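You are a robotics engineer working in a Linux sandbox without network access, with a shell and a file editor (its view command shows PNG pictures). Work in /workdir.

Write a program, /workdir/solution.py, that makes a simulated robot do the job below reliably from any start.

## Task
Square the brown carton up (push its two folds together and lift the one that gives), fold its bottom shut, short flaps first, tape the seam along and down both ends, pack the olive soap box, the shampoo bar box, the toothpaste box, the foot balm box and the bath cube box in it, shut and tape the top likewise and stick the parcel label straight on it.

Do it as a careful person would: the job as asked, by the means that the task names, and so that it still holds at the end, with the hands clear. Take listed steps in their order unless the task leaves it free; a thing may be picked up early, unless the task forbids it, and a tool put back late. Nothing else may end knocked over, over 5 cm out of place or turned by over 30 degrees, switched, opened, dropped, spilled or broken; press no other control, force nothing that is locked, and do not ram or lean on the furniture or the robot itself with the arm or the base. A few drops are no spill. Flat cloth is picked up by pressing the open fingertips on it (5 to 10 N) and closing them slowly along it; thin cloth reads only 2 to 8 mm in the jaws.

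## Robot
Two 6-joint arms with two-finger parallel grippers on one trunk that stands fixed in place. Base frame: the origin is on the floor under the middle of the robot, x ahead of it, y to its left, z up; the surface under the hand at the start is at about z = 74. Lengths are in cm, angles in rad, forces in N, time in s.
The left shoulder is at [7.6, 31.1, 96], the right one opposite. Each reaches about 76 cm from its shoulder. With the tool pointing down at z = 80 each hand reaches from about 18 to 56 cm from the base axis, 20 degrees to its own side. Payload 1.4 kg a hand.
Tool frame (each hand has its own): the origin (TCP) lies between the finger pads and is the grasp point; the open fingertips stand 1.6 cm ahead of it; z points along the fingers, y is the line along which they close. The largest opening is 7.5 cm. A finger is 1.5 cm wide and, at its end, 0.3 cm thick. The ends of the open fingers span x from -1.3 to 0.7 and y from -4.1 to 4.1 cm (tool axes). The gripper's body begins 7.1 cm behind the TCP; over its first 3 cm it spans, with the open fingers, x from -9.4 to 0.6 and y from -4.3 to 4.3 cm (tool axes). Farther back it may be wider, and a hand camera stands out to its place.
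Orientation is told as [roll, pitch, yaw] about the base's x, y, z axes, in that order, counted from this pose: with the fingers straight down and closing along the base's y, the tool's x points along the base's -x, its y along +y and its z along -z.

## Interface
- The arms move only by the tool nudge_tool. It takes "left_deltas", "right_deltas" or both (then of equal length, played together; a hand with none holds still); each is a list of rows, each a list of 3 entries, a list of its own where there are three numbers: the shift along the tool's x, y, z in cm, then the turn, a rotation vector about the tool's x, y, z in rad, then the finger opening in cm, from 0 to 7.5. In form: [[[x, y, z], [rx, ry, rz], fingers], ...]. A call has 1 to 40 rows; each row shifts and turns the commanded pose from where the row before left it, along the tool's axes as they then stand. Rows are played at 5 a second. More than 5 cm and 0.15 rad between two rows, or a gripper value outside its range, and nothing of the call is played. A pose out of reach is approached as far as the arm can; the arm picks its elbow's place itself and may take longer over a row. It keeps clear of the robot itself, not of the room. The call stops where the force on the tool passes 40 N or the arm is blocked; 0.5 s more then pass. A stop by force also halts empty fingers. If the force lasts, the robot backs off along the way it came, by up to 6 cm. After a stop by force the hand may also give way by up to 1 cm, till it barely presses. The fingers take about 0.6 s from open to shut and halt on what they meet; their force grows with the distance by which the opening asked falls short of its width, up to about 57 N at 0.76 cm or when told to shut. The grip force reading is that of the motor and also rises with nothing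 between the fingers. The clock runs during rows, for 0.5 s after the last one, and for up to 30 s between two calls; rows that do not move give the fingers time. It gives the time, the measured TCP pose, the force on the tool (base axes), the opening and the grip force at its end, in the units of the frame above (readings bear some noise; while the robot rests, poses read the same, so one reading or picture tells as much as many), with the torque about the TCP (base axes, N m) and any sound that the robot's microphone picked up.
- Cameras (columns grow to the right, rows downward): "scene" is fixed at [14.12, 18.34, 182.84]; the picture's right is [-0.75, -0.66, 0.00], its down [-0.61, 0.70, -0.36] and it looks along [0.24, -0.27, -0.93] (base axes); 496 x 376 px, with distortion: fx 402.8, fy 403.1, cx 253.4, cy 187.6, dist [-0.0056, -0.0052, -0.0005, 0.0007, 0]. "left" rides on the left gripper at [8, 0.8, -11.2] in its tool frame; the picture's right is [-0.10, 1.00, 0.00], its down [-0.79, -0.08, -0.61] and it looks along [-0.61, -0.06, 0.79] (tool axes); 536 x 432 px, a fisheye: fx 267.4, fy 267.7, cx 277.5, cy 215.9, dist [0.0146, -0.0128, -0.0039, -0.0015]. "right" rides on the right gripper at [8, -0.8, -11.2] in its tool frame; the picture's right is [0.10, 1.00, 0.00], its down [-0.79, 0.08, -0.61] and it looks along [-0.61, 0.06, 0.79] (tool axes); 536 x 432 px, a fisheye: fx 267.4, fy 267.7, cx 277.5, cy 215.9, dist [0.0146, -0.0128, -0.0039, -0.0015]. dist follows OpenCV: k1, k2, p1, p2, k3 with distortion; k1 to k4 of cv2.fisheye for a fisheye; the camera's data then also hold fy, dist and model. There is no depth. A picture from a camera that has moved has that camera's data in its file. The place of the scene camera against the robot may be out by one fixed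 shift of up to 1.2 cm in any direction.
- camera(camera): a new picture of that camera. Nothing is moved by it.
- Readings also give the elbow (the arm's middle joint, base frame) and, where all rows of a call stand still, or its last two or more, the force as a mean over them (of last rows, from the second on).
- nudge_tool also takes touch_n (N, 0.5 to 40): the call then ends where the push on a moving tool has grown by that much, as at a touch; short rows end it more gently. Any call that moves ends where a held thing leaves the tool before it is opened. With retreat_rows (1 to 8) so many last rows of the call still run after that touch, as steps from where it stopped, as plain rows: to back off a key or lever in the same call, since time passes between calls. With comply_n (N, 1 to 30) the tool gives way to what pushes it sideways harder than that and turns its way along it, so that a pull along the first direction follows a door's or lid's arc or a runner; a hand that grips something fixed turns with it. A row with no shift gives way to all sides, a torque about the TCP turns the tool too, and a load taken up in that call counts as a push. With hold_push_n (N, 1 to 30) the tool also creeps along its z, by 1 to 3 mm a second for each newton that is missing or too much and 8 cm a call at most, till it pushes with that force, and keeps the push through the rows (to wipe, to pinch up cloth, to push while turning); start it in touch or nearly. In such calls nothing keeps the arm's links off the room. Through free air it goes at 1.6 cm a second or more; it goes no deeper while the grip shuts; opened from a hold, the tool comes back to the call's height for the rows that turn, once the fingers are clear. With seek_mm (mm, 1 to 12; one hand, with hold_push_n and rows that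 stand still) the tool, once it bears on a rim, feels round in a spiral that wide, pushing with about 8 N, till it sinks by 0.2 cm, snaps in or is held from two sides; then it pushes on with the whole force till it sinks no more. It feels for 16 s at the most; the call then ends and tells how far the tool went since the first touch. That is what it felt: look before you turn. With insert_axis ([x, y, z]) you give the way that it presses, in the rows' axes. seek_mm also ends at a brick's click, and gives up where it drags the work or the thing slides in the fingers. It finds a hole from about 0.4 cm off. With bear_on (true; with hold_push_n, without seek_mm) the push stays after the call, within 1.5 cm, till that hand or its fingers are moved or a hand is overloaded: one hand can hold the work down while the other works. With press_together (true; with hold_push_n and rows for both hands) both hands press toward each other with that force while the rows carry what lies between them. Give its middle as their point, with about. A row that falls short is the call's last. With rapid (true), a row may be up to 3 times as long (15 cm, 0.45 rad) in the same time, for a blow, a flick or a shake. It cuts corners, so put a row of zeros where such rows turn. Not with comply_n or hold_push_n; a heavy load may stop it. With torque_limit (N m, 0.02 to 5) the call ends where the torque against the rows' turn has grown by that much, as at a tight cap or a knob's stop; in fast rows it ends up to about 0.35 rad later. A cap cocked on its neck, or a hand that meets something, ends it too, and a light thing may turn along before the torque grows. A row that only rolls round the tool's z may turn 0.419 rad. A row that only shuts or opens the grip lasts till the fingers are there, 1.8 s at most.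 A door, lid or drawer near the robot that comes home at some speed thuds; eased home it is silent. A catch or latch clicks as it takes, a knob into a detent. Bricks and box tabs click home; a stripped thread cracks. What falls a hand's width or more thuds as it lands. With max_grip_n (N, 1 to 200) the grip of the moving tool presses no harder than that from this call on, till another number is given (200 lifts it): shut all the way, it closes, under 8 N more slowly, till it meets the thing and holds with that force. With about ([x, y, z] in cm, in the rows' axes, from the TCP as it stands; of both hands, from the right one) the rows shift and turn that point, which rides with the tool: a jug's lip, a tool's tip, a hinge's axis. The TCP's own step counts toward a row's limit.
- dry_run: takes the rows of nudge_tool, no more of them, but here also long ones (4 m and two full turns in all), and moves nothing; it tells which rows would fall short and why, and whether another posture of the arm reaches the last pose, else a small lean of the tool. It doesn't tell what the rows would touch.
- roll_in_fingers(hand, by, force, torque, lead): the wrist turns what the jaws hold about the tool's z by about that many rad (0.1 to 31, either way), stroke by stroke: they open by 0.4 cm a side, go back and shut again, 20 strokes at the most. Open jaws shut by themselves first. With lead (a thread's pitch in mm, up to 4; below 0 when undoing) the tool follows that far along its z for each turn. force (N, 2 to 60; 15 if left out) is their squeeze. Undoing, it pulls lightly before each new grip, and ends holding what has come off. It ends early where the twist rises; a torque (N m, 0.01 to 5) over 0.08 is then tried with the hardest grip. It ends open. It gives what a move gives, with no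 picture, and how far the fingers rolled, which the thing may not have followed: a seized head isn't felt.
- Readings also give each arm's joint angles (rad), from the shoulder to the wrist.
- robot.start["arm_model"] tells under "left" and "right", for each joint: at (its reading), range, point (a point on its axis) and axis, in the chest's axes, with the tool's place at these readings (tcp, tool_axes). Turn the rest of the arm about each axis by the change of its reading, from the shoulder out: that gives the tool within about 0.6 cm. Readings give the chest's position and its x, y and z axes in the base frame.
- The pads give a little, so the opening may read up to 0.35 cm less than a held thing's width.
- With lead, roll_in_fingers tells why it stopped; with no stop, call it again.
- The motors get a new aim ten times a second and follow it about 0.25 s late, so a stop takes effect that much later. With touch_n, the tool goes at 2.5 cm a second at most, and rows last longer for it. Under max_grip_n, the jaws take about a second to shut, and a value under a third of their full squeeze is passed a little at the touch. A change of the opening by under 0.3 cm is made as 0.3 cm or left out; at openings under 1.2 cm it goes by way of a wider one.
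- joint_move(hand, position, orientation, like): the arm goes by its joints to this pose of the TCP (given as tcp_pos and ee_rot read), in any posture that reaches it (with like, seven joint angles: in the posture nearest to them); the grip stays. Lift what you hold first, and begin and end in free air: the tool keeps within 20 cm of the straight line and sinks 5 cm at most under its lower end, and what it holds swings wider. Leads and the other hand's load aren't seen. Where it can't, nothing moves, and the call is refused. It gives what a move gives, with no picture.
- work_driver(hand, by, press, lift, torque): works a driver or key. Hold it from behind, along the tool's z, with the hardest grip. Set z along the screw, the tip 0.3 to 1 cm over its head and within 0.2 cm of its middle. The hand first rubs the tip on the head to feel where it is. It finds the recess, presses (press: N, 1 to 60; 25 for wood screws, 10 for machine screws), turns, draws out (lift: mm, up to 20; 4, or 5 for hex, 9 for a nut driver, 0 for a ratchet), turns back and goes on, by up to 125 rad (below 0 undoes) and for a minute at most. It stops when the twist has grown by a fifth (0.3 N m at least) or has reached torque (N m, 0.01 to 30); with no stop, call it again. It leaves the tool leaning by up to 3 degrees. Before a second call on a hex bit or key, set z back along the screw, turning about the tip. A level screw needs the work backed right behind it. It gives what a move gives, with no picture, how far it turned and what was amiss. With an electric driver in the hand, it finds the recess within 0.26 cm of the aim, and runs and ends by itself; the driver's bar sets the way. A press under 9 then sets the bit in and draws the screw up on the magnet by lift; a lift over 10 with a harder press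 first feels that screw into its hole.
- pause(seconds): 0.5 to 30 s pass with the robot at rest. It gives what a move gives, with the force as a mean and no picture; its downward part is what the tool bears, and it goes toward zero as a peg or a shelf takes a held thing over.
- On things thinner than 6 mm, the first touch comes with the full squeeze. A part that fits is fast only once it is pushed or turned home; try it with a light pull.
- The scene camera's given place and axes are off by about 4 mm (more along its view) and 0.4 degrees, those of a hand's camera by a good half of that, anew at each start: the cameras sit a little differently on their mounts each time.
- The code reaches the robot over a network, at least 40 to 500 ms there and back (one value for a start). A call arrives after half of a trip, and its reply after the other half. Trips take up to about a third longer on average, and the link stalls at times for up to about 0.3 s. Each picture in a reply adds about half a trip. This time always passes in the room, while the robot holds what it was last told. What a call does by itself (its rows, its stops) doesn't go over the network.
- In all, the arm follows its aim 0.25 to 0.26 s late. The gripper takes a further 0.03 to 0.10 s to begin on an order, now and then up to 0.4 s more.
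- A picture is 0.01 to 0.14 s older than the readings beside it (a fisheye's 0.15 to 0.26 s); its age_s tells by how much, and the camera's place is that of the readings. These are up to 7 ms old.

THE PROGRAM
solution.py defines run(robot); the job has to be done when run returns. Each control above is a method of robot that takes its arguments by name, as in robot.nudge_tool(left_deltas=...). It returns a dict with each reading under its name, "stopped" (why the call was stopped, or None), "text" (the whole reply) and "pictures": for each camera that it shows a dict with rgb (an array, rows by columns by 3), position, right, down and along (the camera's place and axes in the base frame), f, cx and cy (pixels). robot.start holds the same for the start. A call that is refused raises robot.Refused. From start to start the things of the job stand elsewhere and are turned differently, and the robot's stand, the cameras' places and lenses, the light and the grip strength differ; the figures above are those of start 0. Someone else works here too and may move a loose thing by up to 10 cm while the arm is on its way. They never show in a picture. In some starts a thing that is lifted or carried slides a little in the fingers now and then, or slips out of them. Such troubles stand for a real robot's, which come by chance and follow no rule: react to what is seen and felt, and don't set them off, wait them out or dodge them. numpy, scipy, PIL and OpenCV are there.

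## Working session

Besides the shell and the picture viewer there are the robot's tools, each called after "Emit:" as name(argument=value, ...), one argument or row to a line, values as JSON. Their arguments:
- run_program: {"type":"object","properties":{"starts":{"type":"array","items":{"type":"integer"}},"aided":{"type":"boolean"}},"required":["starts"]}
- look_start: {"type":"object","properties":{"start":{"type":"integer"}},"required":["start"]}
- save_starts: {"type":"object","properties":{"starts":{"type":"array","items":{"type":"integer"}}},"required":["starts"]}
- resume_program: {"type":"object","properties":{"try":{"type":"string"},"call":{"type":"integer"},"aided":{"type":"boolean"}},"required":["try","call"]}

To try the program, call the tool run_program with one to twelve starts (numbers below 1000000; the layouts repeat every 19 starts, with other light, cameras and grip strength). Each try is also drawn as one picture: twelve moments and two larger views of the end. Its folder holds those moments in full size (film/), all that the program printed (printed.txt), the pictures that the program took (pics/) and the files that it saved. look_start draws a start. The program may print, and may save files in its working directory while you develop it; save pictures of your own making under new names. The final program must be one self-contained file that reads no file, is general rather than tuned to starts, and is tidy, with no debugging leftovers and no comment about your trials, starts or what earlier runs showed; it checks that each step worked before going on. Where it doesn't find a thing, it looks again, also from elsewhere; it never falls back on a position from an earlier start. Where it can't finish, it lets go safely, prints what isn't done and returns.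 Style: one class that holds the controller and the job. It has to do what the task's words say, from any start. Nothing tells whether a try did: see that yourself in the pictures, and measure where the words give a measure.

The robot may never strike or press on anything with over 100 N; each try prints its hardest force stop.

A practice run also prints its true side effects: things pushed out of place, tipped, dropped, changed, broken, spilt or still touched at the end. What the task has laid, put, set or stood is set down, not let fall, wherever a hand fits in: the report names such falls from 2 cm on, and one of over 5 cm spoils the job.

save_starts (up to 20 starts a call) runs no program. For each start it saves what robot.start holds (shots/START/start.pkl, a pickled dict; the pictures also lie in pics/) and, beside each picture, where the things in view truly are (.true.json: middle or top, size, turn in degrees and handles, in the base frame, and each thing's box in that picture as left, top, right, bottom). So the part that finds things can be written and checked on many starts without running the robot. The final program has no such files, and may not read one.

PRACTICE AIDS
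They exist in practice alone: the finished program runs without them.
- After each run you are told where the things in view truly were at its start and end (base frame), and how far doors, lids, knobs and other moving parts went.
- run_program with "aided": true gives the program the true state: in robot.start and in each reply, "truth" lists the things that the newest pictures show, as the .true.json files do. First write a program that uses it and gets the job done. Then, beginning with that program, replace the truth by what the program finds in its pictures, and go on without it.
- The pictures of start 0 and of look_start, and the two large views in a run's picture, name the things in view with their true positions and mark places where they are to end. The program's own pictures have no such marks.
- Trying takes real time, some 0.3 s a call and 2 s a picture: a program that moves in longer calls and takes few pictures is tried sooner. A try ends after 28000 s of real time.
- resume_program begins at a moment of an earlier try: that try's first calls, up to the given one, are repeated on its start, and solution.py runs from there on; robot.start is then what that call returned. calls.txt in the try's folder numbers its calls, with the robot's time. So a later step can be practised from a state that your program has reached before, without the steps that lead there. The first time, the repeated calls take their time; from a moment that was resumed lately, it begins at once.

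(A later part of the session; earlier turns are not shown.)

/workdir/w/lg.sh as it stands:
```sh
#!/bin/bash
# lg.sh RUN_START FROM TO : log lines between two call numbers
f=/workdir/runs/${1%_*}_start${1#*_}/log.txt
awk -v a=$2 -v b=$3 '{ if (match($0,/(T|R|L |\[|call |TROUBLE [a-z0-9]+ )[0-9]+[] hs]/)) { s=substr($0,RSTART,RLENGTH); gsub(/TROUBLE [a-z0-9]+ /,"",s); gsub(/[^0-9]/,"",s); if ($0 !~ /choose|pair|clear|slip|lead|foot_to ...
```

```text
truly, parts that move: brown carton front bottom flap turns from 90 (shut) to 0 (open) degrees: 0 at the start, -4.3 to 90.8 on the way, 90.2 at the end; brown carton left bottom flap turns from 90 (shut) to 0 (open) degrees: 0 at the start, 0 to 160.9 on the way, 97.5 at the end; brown carton back bottom flap turns from 90 (shut) to 0 (open) degrees: 0 at the start, -6 to 90.8 on the way, 90.6 at the end; brown carton left wall turns from 90 (shut) to 0 (open) degrees: 2 at the start, 2 to 132.6 on the way, 91.2 at the end; brown carton back wall turns from 90 (shut) to 0 (open) degrees: 178 at the start, 47.4 to 178 on the way, 88.8 at the end; brown carton left top flap turns from 90 (shut) to 0 (open) degrees: 0 at the start, -0.5 to 0 on the way, -0.5 at the end; brown carton front top flap turns from 90 (shut) to 0 (open) degrees: 0 at the start, -0.4 to 3.2 on the way, -0.4 at the end; brown carton back top flap turns from 90 (shut) to 0 (open) degrees: 0 at the start, -3.7 to 1.3 on the way, -0.7 at the end
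trouble tape1 213 a move fell short: right hand out of reach, approached as far as the arm can: row 1 (row 1: the arm would meet the robot's body; short by 0.3 cm and 0.0 rad)
trouble tape1 229 a long flap does not go down
trouble tape1 269 the long flaps are not flat under the fingers
trouble tape1 271 a move fell short: left hand out of reach, approached as far as the arm can: row 1 (row 1: the arm can't take that pose from this posture; short by 0.0 cm and 0.07 rad)
trouble tape1 321 the roller does not find the carton's top
gave up tape1

start 222: the program ran to its end; ended at 177 s after 83 calls; force stops 0; side effects: kit cubes is still touched; picture: runs/077_start222/film.png
truly, at the start (base frame, cm): brown carton middle [44.2, -6.5, 74.2], turned -82.0 degrees; olive soap box middle [48.7, 33.0, 75.5], turned -101.0 degrees; brown carton inside top [39.8, -7.1, 82.3], turned -82.0 degrees; shampoo bar box middle [38.2, 35.6, 75.5], turned -175.0 degrees; toothpaste box middle [44.3, 16.3, 75.5], turned 161.0 degrees; foot balm box middle [66.6, -17.0, 75.8], turned 125.0 degrees; bath cube box middle [66.2, 1.9, 75.6], turned -72.0 degrees; parcel label middle [68.5, -32.9, 81.5], turned -111.0 degrees; brown carton back bottom flap middle [37.6, -23.6, 75.1], turned to 0.0 degrees (shut 90.0, open 0.0); blue tape gun middle [54.1, -52.8, 76.9], turned 7.0 degrees; brown carton back wall middle [46.6, -22.3, 75.1], turned to 178.0 degrees (shut 90.0, open 0.0); brown carton back top flap middle [55.6, -20.9, 75.1], turned to 0.0 degrees (shut 90.0, open 0.0)
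truly, at the end (base frame, cm): brown carton middle [44.2, -6.5, 74.2], turned -82.0 degrees; olive soap box middle [36.2, 38.3, 75.5], turned -70.0 degrees; brown carton inside top [39.8, -7.1, 82.3], turned -82.0 degrees; shampoo bar box middle [31.1, 35.8, 75.5], turned -160.0 degrees; toothpaste box middle [44.9, 21.0, 75.5], turned 168.0 degrees; foot balm box middle [66.6, -17.0, 75.8], turned 125.0 degrees; bath cube box middle [49.0, 44.6, 121.8], turned 19.0 degrees; parcel label middle [68.5, -32.9, 81.5], turned -111.0 degrees
truly, parts that move: brown carton back bottom flap turns from 90 (shut) to 0 (open) degrees: 0 at the start, 0 to 0 on the way, 0 at the end; brown carton back wall turns from 90 (shut) to 0 (open) degrees: 178 at the start, 178 to 178 on the way, 178 at the end; brown carton back top flap turns from 90 (shut) to 0 (open) degrees: 0 at the start, 0 to 0 on the way, 0 at the end; brown carton left wall turns from 90 (shut) to 0 (open) degrees: 2 at the start, 2 to 2 on the way, 2 at the end; brown carton left bottom flap turns from 90 (shut) to 0 (open) degrees: 0 at the start, 0 to 0 on the way, 0 at the end; brown carton front bottom flap turns from 90 (shut) to 0 (open) degrees: 0 at the start, 0 to 0 on the way, 0 at the end; brown carton left top flap turns from 90 (shut) to 0 (open) degrees: 0 at the start, 0 to 0 on the way, 0 at the end; brown carton front top flap turns from 90 (shut) to 0 (open) degrees: 0 at the start, 0 to 0 on the way, 0 at the end
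trouble room 76 an arm met something on its way
trouble room 80 there is no way to move the bath cube box
trouble room 81 there is no way to move the bath cube box
trouble room 82 there is no way to move the bath cube box
trouble room 83 there is no way to move the bath cube box
gave up room

start 223: the program ran to its end; ended at 972 s after 475 calls; force stops 0; side effects: none; picture: runs/077_start223/film.png
truly, at the start (base frame, cm): brown carton middle [28.6, -7.9, 74.2], turned -62.0 degrees; olive soap box middle [51.8, 2.5, 75.5], turned 100.0 degrees; brown carton inside top [24.6, -10.0, 82.3], turned -62.0 degrees; shampoo bar box middle [23.8, 9.3, 75.5], turned 96.0 degrees; toothpaste box middle [31.4, 21.0, 75.5], turned 179.0 degrees; foot balm box middle [55.9, -17.0, 75.8], turned 84.0 degrees; bath cube box middle [48.5, 13.4, 75.6], turned -47.0 degrees; parcel label middle [62.7, -35.2, 81.5], turned -93.0 degrees; brown carton back wall middle [36.0, -22.1, 75.1], turned to 178.0 degrees (shut 90.0, open 0.0); brown carton back bottom flap middle [27.9, -26.3, 75.1], turned to 0.0 degrees (shut 90.0, open 0.0); brown carton back top flap middle [44.1, -17.8, 75.1], turned to 0.0 degrees (shut 90.0, open 0.0); brown carton front bottom flap middle [20.5, -12.2, 74.2], turned to 0.0 degrees (shut 90.0, open 0.0); brown carton left wall middle [26.9, -4.8, 74.8], turned to 2.0 degrees (shut 90.0, open 0.0); brown carton front top flap middle [36.7, -3.7, 74.2], turned to 0.0 degrees (shut 90.0, open 0.0); brown carton left bottom flap middle [19.2, -8.9, 74.8], turned to 0.0 degrees (shut 90.0, open 0.0); brown carton left top flap middle [34.7, -0.8, 74.8], turned to 0.0 degrees (shut 90.0, open 0.0)
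truly, at the end (base frame, cm): brown carton middle [46.3, 7.0, 79.2], turned -41.0 degrees; olive soap box middle [46.7, 41.9, 75.5], turned -163.0 degrees; brown carton inside top [40.9, 0.8, 74.8], turned -41.0 degrees; shampoo bar box middle [48.9, -1.4, 76.3], turned 140.0 degrees; toothpaste box middle [31.4, 21.0, 75.5], turned 179.0 degrees; foot balm box middle [44.0, -6.5, 76.6], turned 47.0 degrees; bath cube box middle [49.5, 29.9, 75.6], turned 1.0 degrees; parcel label middle [62.7, -35.2, 81.5], turned -93.0 degrees
truly, parts that move: brown carton back wall turns from 90 (shut) to 0 (open) degrees: 178 at the start, 47.2 to 178 on the way, 92.3 at the end; brown carton back bottom flap turns from 90 (shut) to 0 (open) degrees: 0 at the start, -5.2 to 90.6 on the way, 90.3 at the end; brown carton back top flap turns from 90 (shut) to 0 (open) degrees: 0 at the start, -7.3 to 2.3 on the way, 0.8 at the end; brown carton front bottom flap turns from 90 (shut) to 0 (open) degrees: 0 at the start, -12 to 90.7 on the way, 90.3 at the end; brown carton left wall turns from 90 (shut) to 0 (open) degrees: 2 at the start, 2 to 132.8 on the way, 87.7 at the end; brown carton front top flap turns from 90 (shut) to 0 (open) degrees: 0 at the start, -0.6 to 4 on the way, 1.2 at the end; brown carton left bottom flap turns from 90 (shut) to 0 (open) degrees: 0 at the start, 0 to 159.9 on the way, 93.2 at the end; brown carton left top flap turns from 90 (shut) to 0 (open) degrees: 0 at the start, -0.3 to 4.6 on the way, -0.3 at the end
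trouble room 56 the gun has slipped out of the fingers
trouble open 130 the left arm does not reach far enough
trouble tape1 268 the tape does not lie along the seam and down both ends
trouble p3 415 there is no way to pack the olive soap box
trouble p3 430 there is no way to pack the olive soap box
trouble p3 445 there is no way to pack the olive soap box
trouble p3 460 there is no way to pack the olive soap box
trouble p3 475 there is no way to pack the olive soap box
gave up p3

start 225: the program ran to its end; ended at 1268 s after 503 calls; force stops 0; side effects: none; picture: runs/077_start225/film.png
truly, at the start (base frame, cm): brown carton middle [48.9, 7.1, 74.2], turned -80.0 degrees; olive soap box middle [66.8, 31.8, 75.5], turned 117.0 degrees; brown carton inside top [44.5, 6.3, 82.3], turned -80.0 degrees; shampoo bar box middle [42.0, 42.5, 75.5], turned -154.0 degrees; toothpaste box middle [71.0, 17.3, 75.5], turned 75.0 degrees; foot balm box middle [37.4, 22.2, 75.8], turned -80.0 degrees; bath cube box middle [47.0, 28.3, 75.6], turned -98.0 degrees; parcel label middle [74.5, -27.7, 81.5], turned -102.0 degrees; brown carton front bottom flap middle [39.9, 5.4, 74.2], turned to 0.0 degrees (shut 90.0, open 0.0); brown carton back bottom flap middle [42.8, -10.3, 75.1], turned to 0.0 degrees (shut 90.0, open 0.0); brown carton left bottom flap middle [39.7, 8.9, 74.8], turned to 0.0 degrees (shut 90.0, open 0.0); brown carton left wall middle [48.2, 10.5, 74.8], turned to 2.0 degrees (shut 90.0, open 0.0); brown carton back wall middle [51.8, -8.7, 75.1], turned to 178.0 degrees (shut 90.0, open 0.0); brown carton left top flap middle [56.8, 12.1, 74.8], turned to 0.0 degrees (shut 90.0, open 0.0); brown carton front top flap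 middle [57.9, 8.7, 74.2], turned to 0.0 degrees (shut 90.0, open 0.0); brown carton back top flap middle [60.8, -7.0, 75.1], turned to 0.0 degrees (shut 90.0, open 0.0)
truly, at the end (base frame, cm): brown carton middle [44.5, 1.5, 79.2], turned -31.0 degrees; parcel label middle [42.4, -2.9, 84.5], turned -121.0 degrees
truly, parts that move: brown carton front bottom flap turns from 90 (shut) to 0 (open) degrees: 0 at the start, -3.9 to 90.8 on the way, 90 at the end; brown carton back bottom flap turns from 90 (shut) to 0 (open) degrees: 0 at the start, -6.1 to 90.8 on the way, 90 at the end; brown carton left bottom flap turns from 90 (shut) to 0 (open) degrees: 0 at the start, 0 to 162.2 on the way, 90 at the end; brown carton left wall turns from 90 (shut) to 0 (open) degrees: 2 at the start, 2 to 133.2 on the way, 89.9 at the end; brown carton back wall turns from 90 (shut) to 0 (open) degrees: 178 at the start, 46.8 to 178 on the way, 90.1 at the end; brown carton left top flap turns from 90 (shut) to 0 (open) degrees: 0 at the start, -0.6 to 161.9 on the way, 98.5 at the end; brown carton front top flap turns from 90 (shut) to 0 (open) degrees: 0 at the start, 0 to 90.8 on the way, 90.3 at the end; brown carton back top flap turns from 90 (shut) to 0 (open) degrees: 0 at the start, -6.5 to 90.3 on the way, 90.2 at the end
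done

start 226: the program ran to its end; ended at 761 s after 351 calls; force stops 0; side effects: none; picture: runs/077_start226/film.png
truly, at the start (base frame, cm): brown carton middle [44.0, -7.0, 74.2], turned -90.0 degrees; olive soap box middle [37.2, 25.6, 75.5], turned -82.0 degrees; brown carton inside top [39.5, -7.0, 82.3], turned -90.0 degrees; shampoo bar box middle [47.0, 14.9, 75.5], turned 52.0 degrees; toothpaste box middle [51.0, 26.6, 75.5], turned 82.0 degrees; foot balm box middle [61.7, 2.4, 75.8], turned -160.0 degrees; bath cube box middle [64.6, 19.1, 75.6], turned -110.0 degrees; parcel label middle [66.0, -35.0, 81.5], turned -90.0 degrees; brown carton front bottom flap middle [34.9, -7.0, 74.2], turned to 0.0 degrees (shut 90.0, open 0.0); brown carton left bottom flap middle [35.3, -3.5, 74.8], turned to 0.0 degrees (shut 90.0, open 0.0); brown carton back bottom flap middle [34.9, -23.0, 75.1], turned to 0.0 degrees (shut 90.0, open 0.0); brown carton left wall middle [44.0, -3.5, 74.8], turned to 2.0 degrees (shut 90.0, open 0.0); brown carton back wall middle [44.0, -23.0, 75.1], turned to 178.0 degrees (shut 90.0, open 0.0); brown carton left top flap middle [52.7, -3.5, 74.8], turned to 0.0 degrees (shut 90.0, open 0.0); brown carton front top flap middle [53.1, -7.0, 74.2], turned to 0.0 degrees (shut 90.0, open 0.0); brown carton back top flap middle [53.1, -23.0, 75.1], turned to 0.0 degrees (shut 90.0, open 0.0)
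truly, at the end (base frame, cm): brown carton middle [45.2, 6.4, 79.2], turned -42.0 degrees; olive soap box middle [55.3, 42.8, 75.5], turned 15.0 degrees; brown carton inside top [39.8, 0.3, 74.8], turned -42.0 degrees; shampoo bar box middle [47.9, -1.8, 76.6], turned 48.0 degrees; toothpaste box middle [51.0, 26.6, 75.5], turned 82.0 degrees; foot balm box middle [42.7, -6.7, 76.9], turned -134.0 degrees; bath cube box middle [60.8, 22.6, 75.6], turned 175.0 degrees; parcel label middle [66.0, -35.0, 81.5], turned -90.0 degrees
truly, parts that move: brown carton front bottom flap turns from 90 (shut) to 0 (open) degrees: 0 at the start, -4.4 to 90.8 on the way, 90.6 at the end; brown carton left bottom flap turns from 90 (shut) to 0 (open) degrees: 0 at the start, 0 to 160.4 on the way, 96.3 at the end; brown carton back bottom flap turns from 90 (shut) to 0 (open) degrees: 0 at the start, -5.6 to 90.8 on the way, 90.6 at the end; brown carton left wall turns from 90 (shut) to 0 (open) degrees: 2 at the start, 2 to 134.3 on the way, 89.3 at the end; brown carton back wall turns from 90 (shut) to 0 (open) degrees: 178 at the start, 45.7 to 178 on the way, 90.7 at the end; brown carton left top flap turns from 90 (shut) to 0 (open) degrees: 0 at the start, -0.6 to 0 on the way, -0.6 at the end; brown carton front top flap turns from 90 (shut) to 0 (open) degrees: 0 at the start, 0 to 1.6 on the way, 1.2 at the end; brown carton back top flap turns from 90 (shut) to 0 (open) degrees: 0 at the start, -7 to 1.4 on the way, -1.4 at the end
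trouble p3 296 the olive soap box has slipped out of the fingers
trouble p3 311 there is no way to pack the olive soap box
trouble p3 326 there is no way to pack the olive soap box
trouble p3 336 the olive soap box is not in the fingers
trouble p3 351 there is no way to pack the olive soap box
gave up p3

start 227: the program ran to its end; ended at 390 s after 120 calls; force stops 0; side effects: none; picture: runs/077_start227/film.png
truly, at the start (base frame, cm): brown carton middle [29.0, -17.0, 74.2], turned -90.0 degrees; olive soap box middle [19.8, 8.0, 75.5], turned 22.0 degrees; brown carton inside top [24.5, -17.0, 82.3], turned -90.0 degrees; shampoo bar box middle [48.9, 11.4, 75.5], turned -55.0 degrees; toothpaste box middle [22.4, 17.0, 75.5], turned 14.0 degrees; foot balm box middle [52.3, -9.2, 75.8], turned -37.0 degrees; bath cube box middle [38.0, 0.4, 75.6], turned 54.0 degrees; parcel label middle [51.0, -45.0, 81.5], turned -90.0 degrees; brown carton back wall middle [29.0, -33.0, 75.1], turned to 178.0 degrees (shut 90.0, open 0.0); brown carton back top flap middle [38.1, -33.0, 75.1], turned to 0.0 degrees (shut 90.0, open 0.0); brown carton back bottom flap middle [19.9, -33.0, 75.1], turned to 0.0 degrees (shut 90.0, open 0.0); brown carton front top flap middle [38.1, -17.0, 74.2], turned to 0.0 degrees (shut 90.0, open 0.0); brown carton left wall middle [29.0, -13.5, 74.8], turned to 2.0 degrees (shut 90.0, open 0.0); brown carton front bottom flap middle [19.9, -17.0, 74.2], turned to 0.0 degrees (shut 90.0, open 0.0); brown carton left top flap middle [37.7, -13.5, 74.8], turned to 0.0 degrees (shut 90.0, open 0.0); brown carton left bottom flap middle [20.3, -13.5, 74.8], turned to 0.0 degrees (shut 90.0, open 0.0)
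truly, at the end (base frame, cm): brown carton middle [44.4, 3.9, 74.2], turned -106.0 degrees; olive soap box middle [16.8, 1.5, 75.5], turned 21.0 degrees; brown carton inside top [40.1, 5.1, 82.3], turned -106.0 degrees; shampoo bar box middle [56.0, 24.0, 75.5], turned -7.0 degrees; toothpaste box middle [41.0, 24.0, 75.5], turned -8.0 degrees; foot balm box middle [37.8, 36.0, 75.8], turned 13.0 degrees; bath cube box middle [50.2, 33.2, 75.6], turned -175.0 degrees; parcel label middle [51.0, -45.0, 81.5], turned -90.0 degrees; blue tape gun middle [31.9, -58.6, 76.9], turned 10.0 degrees
truly, parts that move: brown carton back wall turns from 90 (shut) to 0 (open) degrees: 178 at the start, 178 to 178 on the way, 178 at the end; brown carton back top flap turns from 90 (shut) to 0 (open) degrees: 0 at the start, 0 to 0 on the way, 0 at the end; brown carton back bottom flap turns from 90 (shut) to 0 (open) degrees: 0 at the start, 0 to 0 on the way, 0 at the end; brown carton front top flap turns from 90 (shut) to 0 (open) degrees: 0 at the start, 0 to 0 on the way, 0 at the end; brown carton left wall turns from 90 (shut) to 0 (open) degrees: 2 at the start, 2 to 2 on the way, 2 at the end; brown carton front bottom flap turns from 90 (shut) to 0 (open) degrees: 0 at the start, 0 to 0 on the way, 0 at the end; brown carton left top flap turns from 90 (shut) to 0 (open) degrees: 0 at the start, 0 to 0 on the way, 0 at the end; brown carton left bottom flap turns from 90 (shut) to 0 (open) degrees: 0 at the start, 0 to 0 on the way, 0 at the end
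trouble room 60 the olive soap box is not where it was
trouble room 108 there is no way to reach the olive soap box
trouble room 114 there is no way to reach the olive soap box
trouble room 117 there is no way to reach the olive soap box
trouble room 120 there is no way to reach the olive soap box
gave up room
```

```bash
cd /workdir
w/lg.sh 077_214 215 262 210 | grep -v "^  R\|tape (" | head -42
```

```text
== tape1 call 220 t=529
   choose stop the carton's foot [(-0.42, 'right', (60, 50, 0))]
   pair tip the carton -0.29 {'left': (0, 40, 15), 'right': (60, 50, 0)} ['(0.32 5.82)', '(0.50 3.80)']
      still (1.00 0.00)
  T223 slid wall=90 bbf=91 ftf=1 lbf=99 rbf=98 ([37.4, -10.1, 87.1], -31.0, 90) 
       r: e=(-0.1 -0.1 0.1) f=(1.2 2.1 -1.5) g=0.0 
  T224 tilted wall=90 bbf=91 fbf=91 ftf=1 lbf=98 rbf=98 ([35.1, -13.5, 86.2], -33.0, 69) 
       l: e=(0.0 -0.0 -0.2) f=(-0.1 0.5 0.4) g=0.0 r: e=(-0.1 -0.1 0.1) f=(1.3 2.2 -1.6) g=0.0 
  T227 over wall=90 bbf=91 fbf=91 lbf=98 rbf=98 ([31.6, -18.9, 80.7], -33.0, 31) 
       l: e=(0.1 0.1 -0.3) f=(0.5 -0.4 0.1) g=0.0 r: e=(0.2 0.1 -0.0) f=(-1.6 -2.2 1.2) g=0.0 
  T228 down wall=90 bbf=91 fbf=91 lbf=98 rbf=98 ([33.5, -16.2, 74.2], -30.0, 0) 
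       l: e=(0.1 0.1 -0.3) f=(0.4 -0.4 0.0) g=0.0 r: e=(0.1 0.2 -0.1) f=(-1.9 -2.8 2.2) g=0.0 
   SEE[231] (34.1 -16.7 82.7) yaw -30 sh 90 fl (-1 -2 -1 4) agree 0.97 sup 0.92 (1.20 1.12 0.90 1.13) | err (0.6 -0.5) yaw 0.1 sh 0.0  [33.5, -16.2, 74.2] | exp (-2.7 -5.3) -0 -0
   choose stand the carton up [(-0.25, 'left', ((0, 30, 10, -1), -11.146181466097204, (40.0, 0.0)))]
      still (1.00 0.00)
  T237 gripped wall=90 bbf=91 btf=-7 ftf=1 lbf=98 ([33.5, -16.0, 74.4], -30.0, 2) 
       l: e=(-0.1 0.1 -0.2) f=(0.3 -0.6 -0.1) g=0.3 
  T238 turned wall=90 bbf=91 btf=-2 ftf=1 lbf=98 ([44.9, 6.8, 82.5], -41.0, 94) 
       l: e=(-0.4 0.2 -0.1) f=(0.8 -0.0 -0.2) g=0.3 
  T239 down wall=90 bbf=91 btf=-2 ftf=1 lbf=97 ([44.7, 6.4, 79.2], -42.0, 90) 
       l: e=(-0.4 0.0 -0.1) f=(0.5 -0.4 -0.3) g=0.3 
   SEE[243] (37.5 -3.4 82.3) yaw -42 sh 90 fl (-2 24 -6 -6) agree 0.95 sup 0.94 (1.15 1.13 1.10 1.17) | err (-7.2 -9.8) yaw -0.5 sh 0.0  [44.7, 6.4, 79.2] | exp (2.5 3.4) 1 -0
   choose stand the carton up [(-0.50, 'left', ((0, 60, 10, -1), 1.4762350643460707, (40.0, 0.0)))]
      still (1.00 0.29)
  T249 gripped wall=90 btf=-1 fbf=91 ftf=1 rbf=97 ([42.8, 4.0, 79.2], -42.0, 90) 
       l: e=(0.3 0.2 0.4) f=(-0.1 -1.4 -0.7) g=0.0 
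!! TROUBLE turn 249 the carton's flap is not in the fingers | None | stand_up < turn_over < attempt
Trouble: the carton's flap is not in the fingers.
   SEE[253] (35.4 -5.9 82.3) yaw -43 sh 90 fl (1 22 -6 -1) agree 0.95 sup 0.94 (1.19 1.14 1.12 1.10) | err (-7.3 -9.7) yaw -0.5 sh 0.0  [42.7, 3.8, 79.2] | exp (2.1 2.5) 1 -0
   choose stand the carton up [(-0.50, 'left', ((0, 60, 10, -1), 2.451187108730551, (40.0, 0.0)))]
      still (1.00 0.29)
  T259 gripped wall=90 btf=-1 fbf=91 ftf=1 rbf=96 ([40.2, 0.9, 79.2], -42.0, 90) 
       l: e=(-0.2 -0.0 -0.1) f=(-0.1 0.3 -0.1) g=0.0 
!! TROUBLE turn 259 the carton's flap is not in the fingers | None | stand_up < turn_over < attempt
Trouble: the carton's flap is not in the fingers.
```

```bash
cd /workdir; ls; wc -l src/*.py
```

```text
build.py
pics
runs
shots
solution.py
src
start0
w
   287 src/a_head.py
   300 src/b_sight.py
   321 src/c_motion.py
   237 src/d_see.py
   238 src/dev.py
   255 src/e_job.py
   292 src/f_flaps.py
   150 src/g_boxes.py
   137 src/h_clear.py
    82 src/i_gun.py
    97 src/j_label.py
   188 src/y_job.py
     4 src/z_run.py
  2588 total
```

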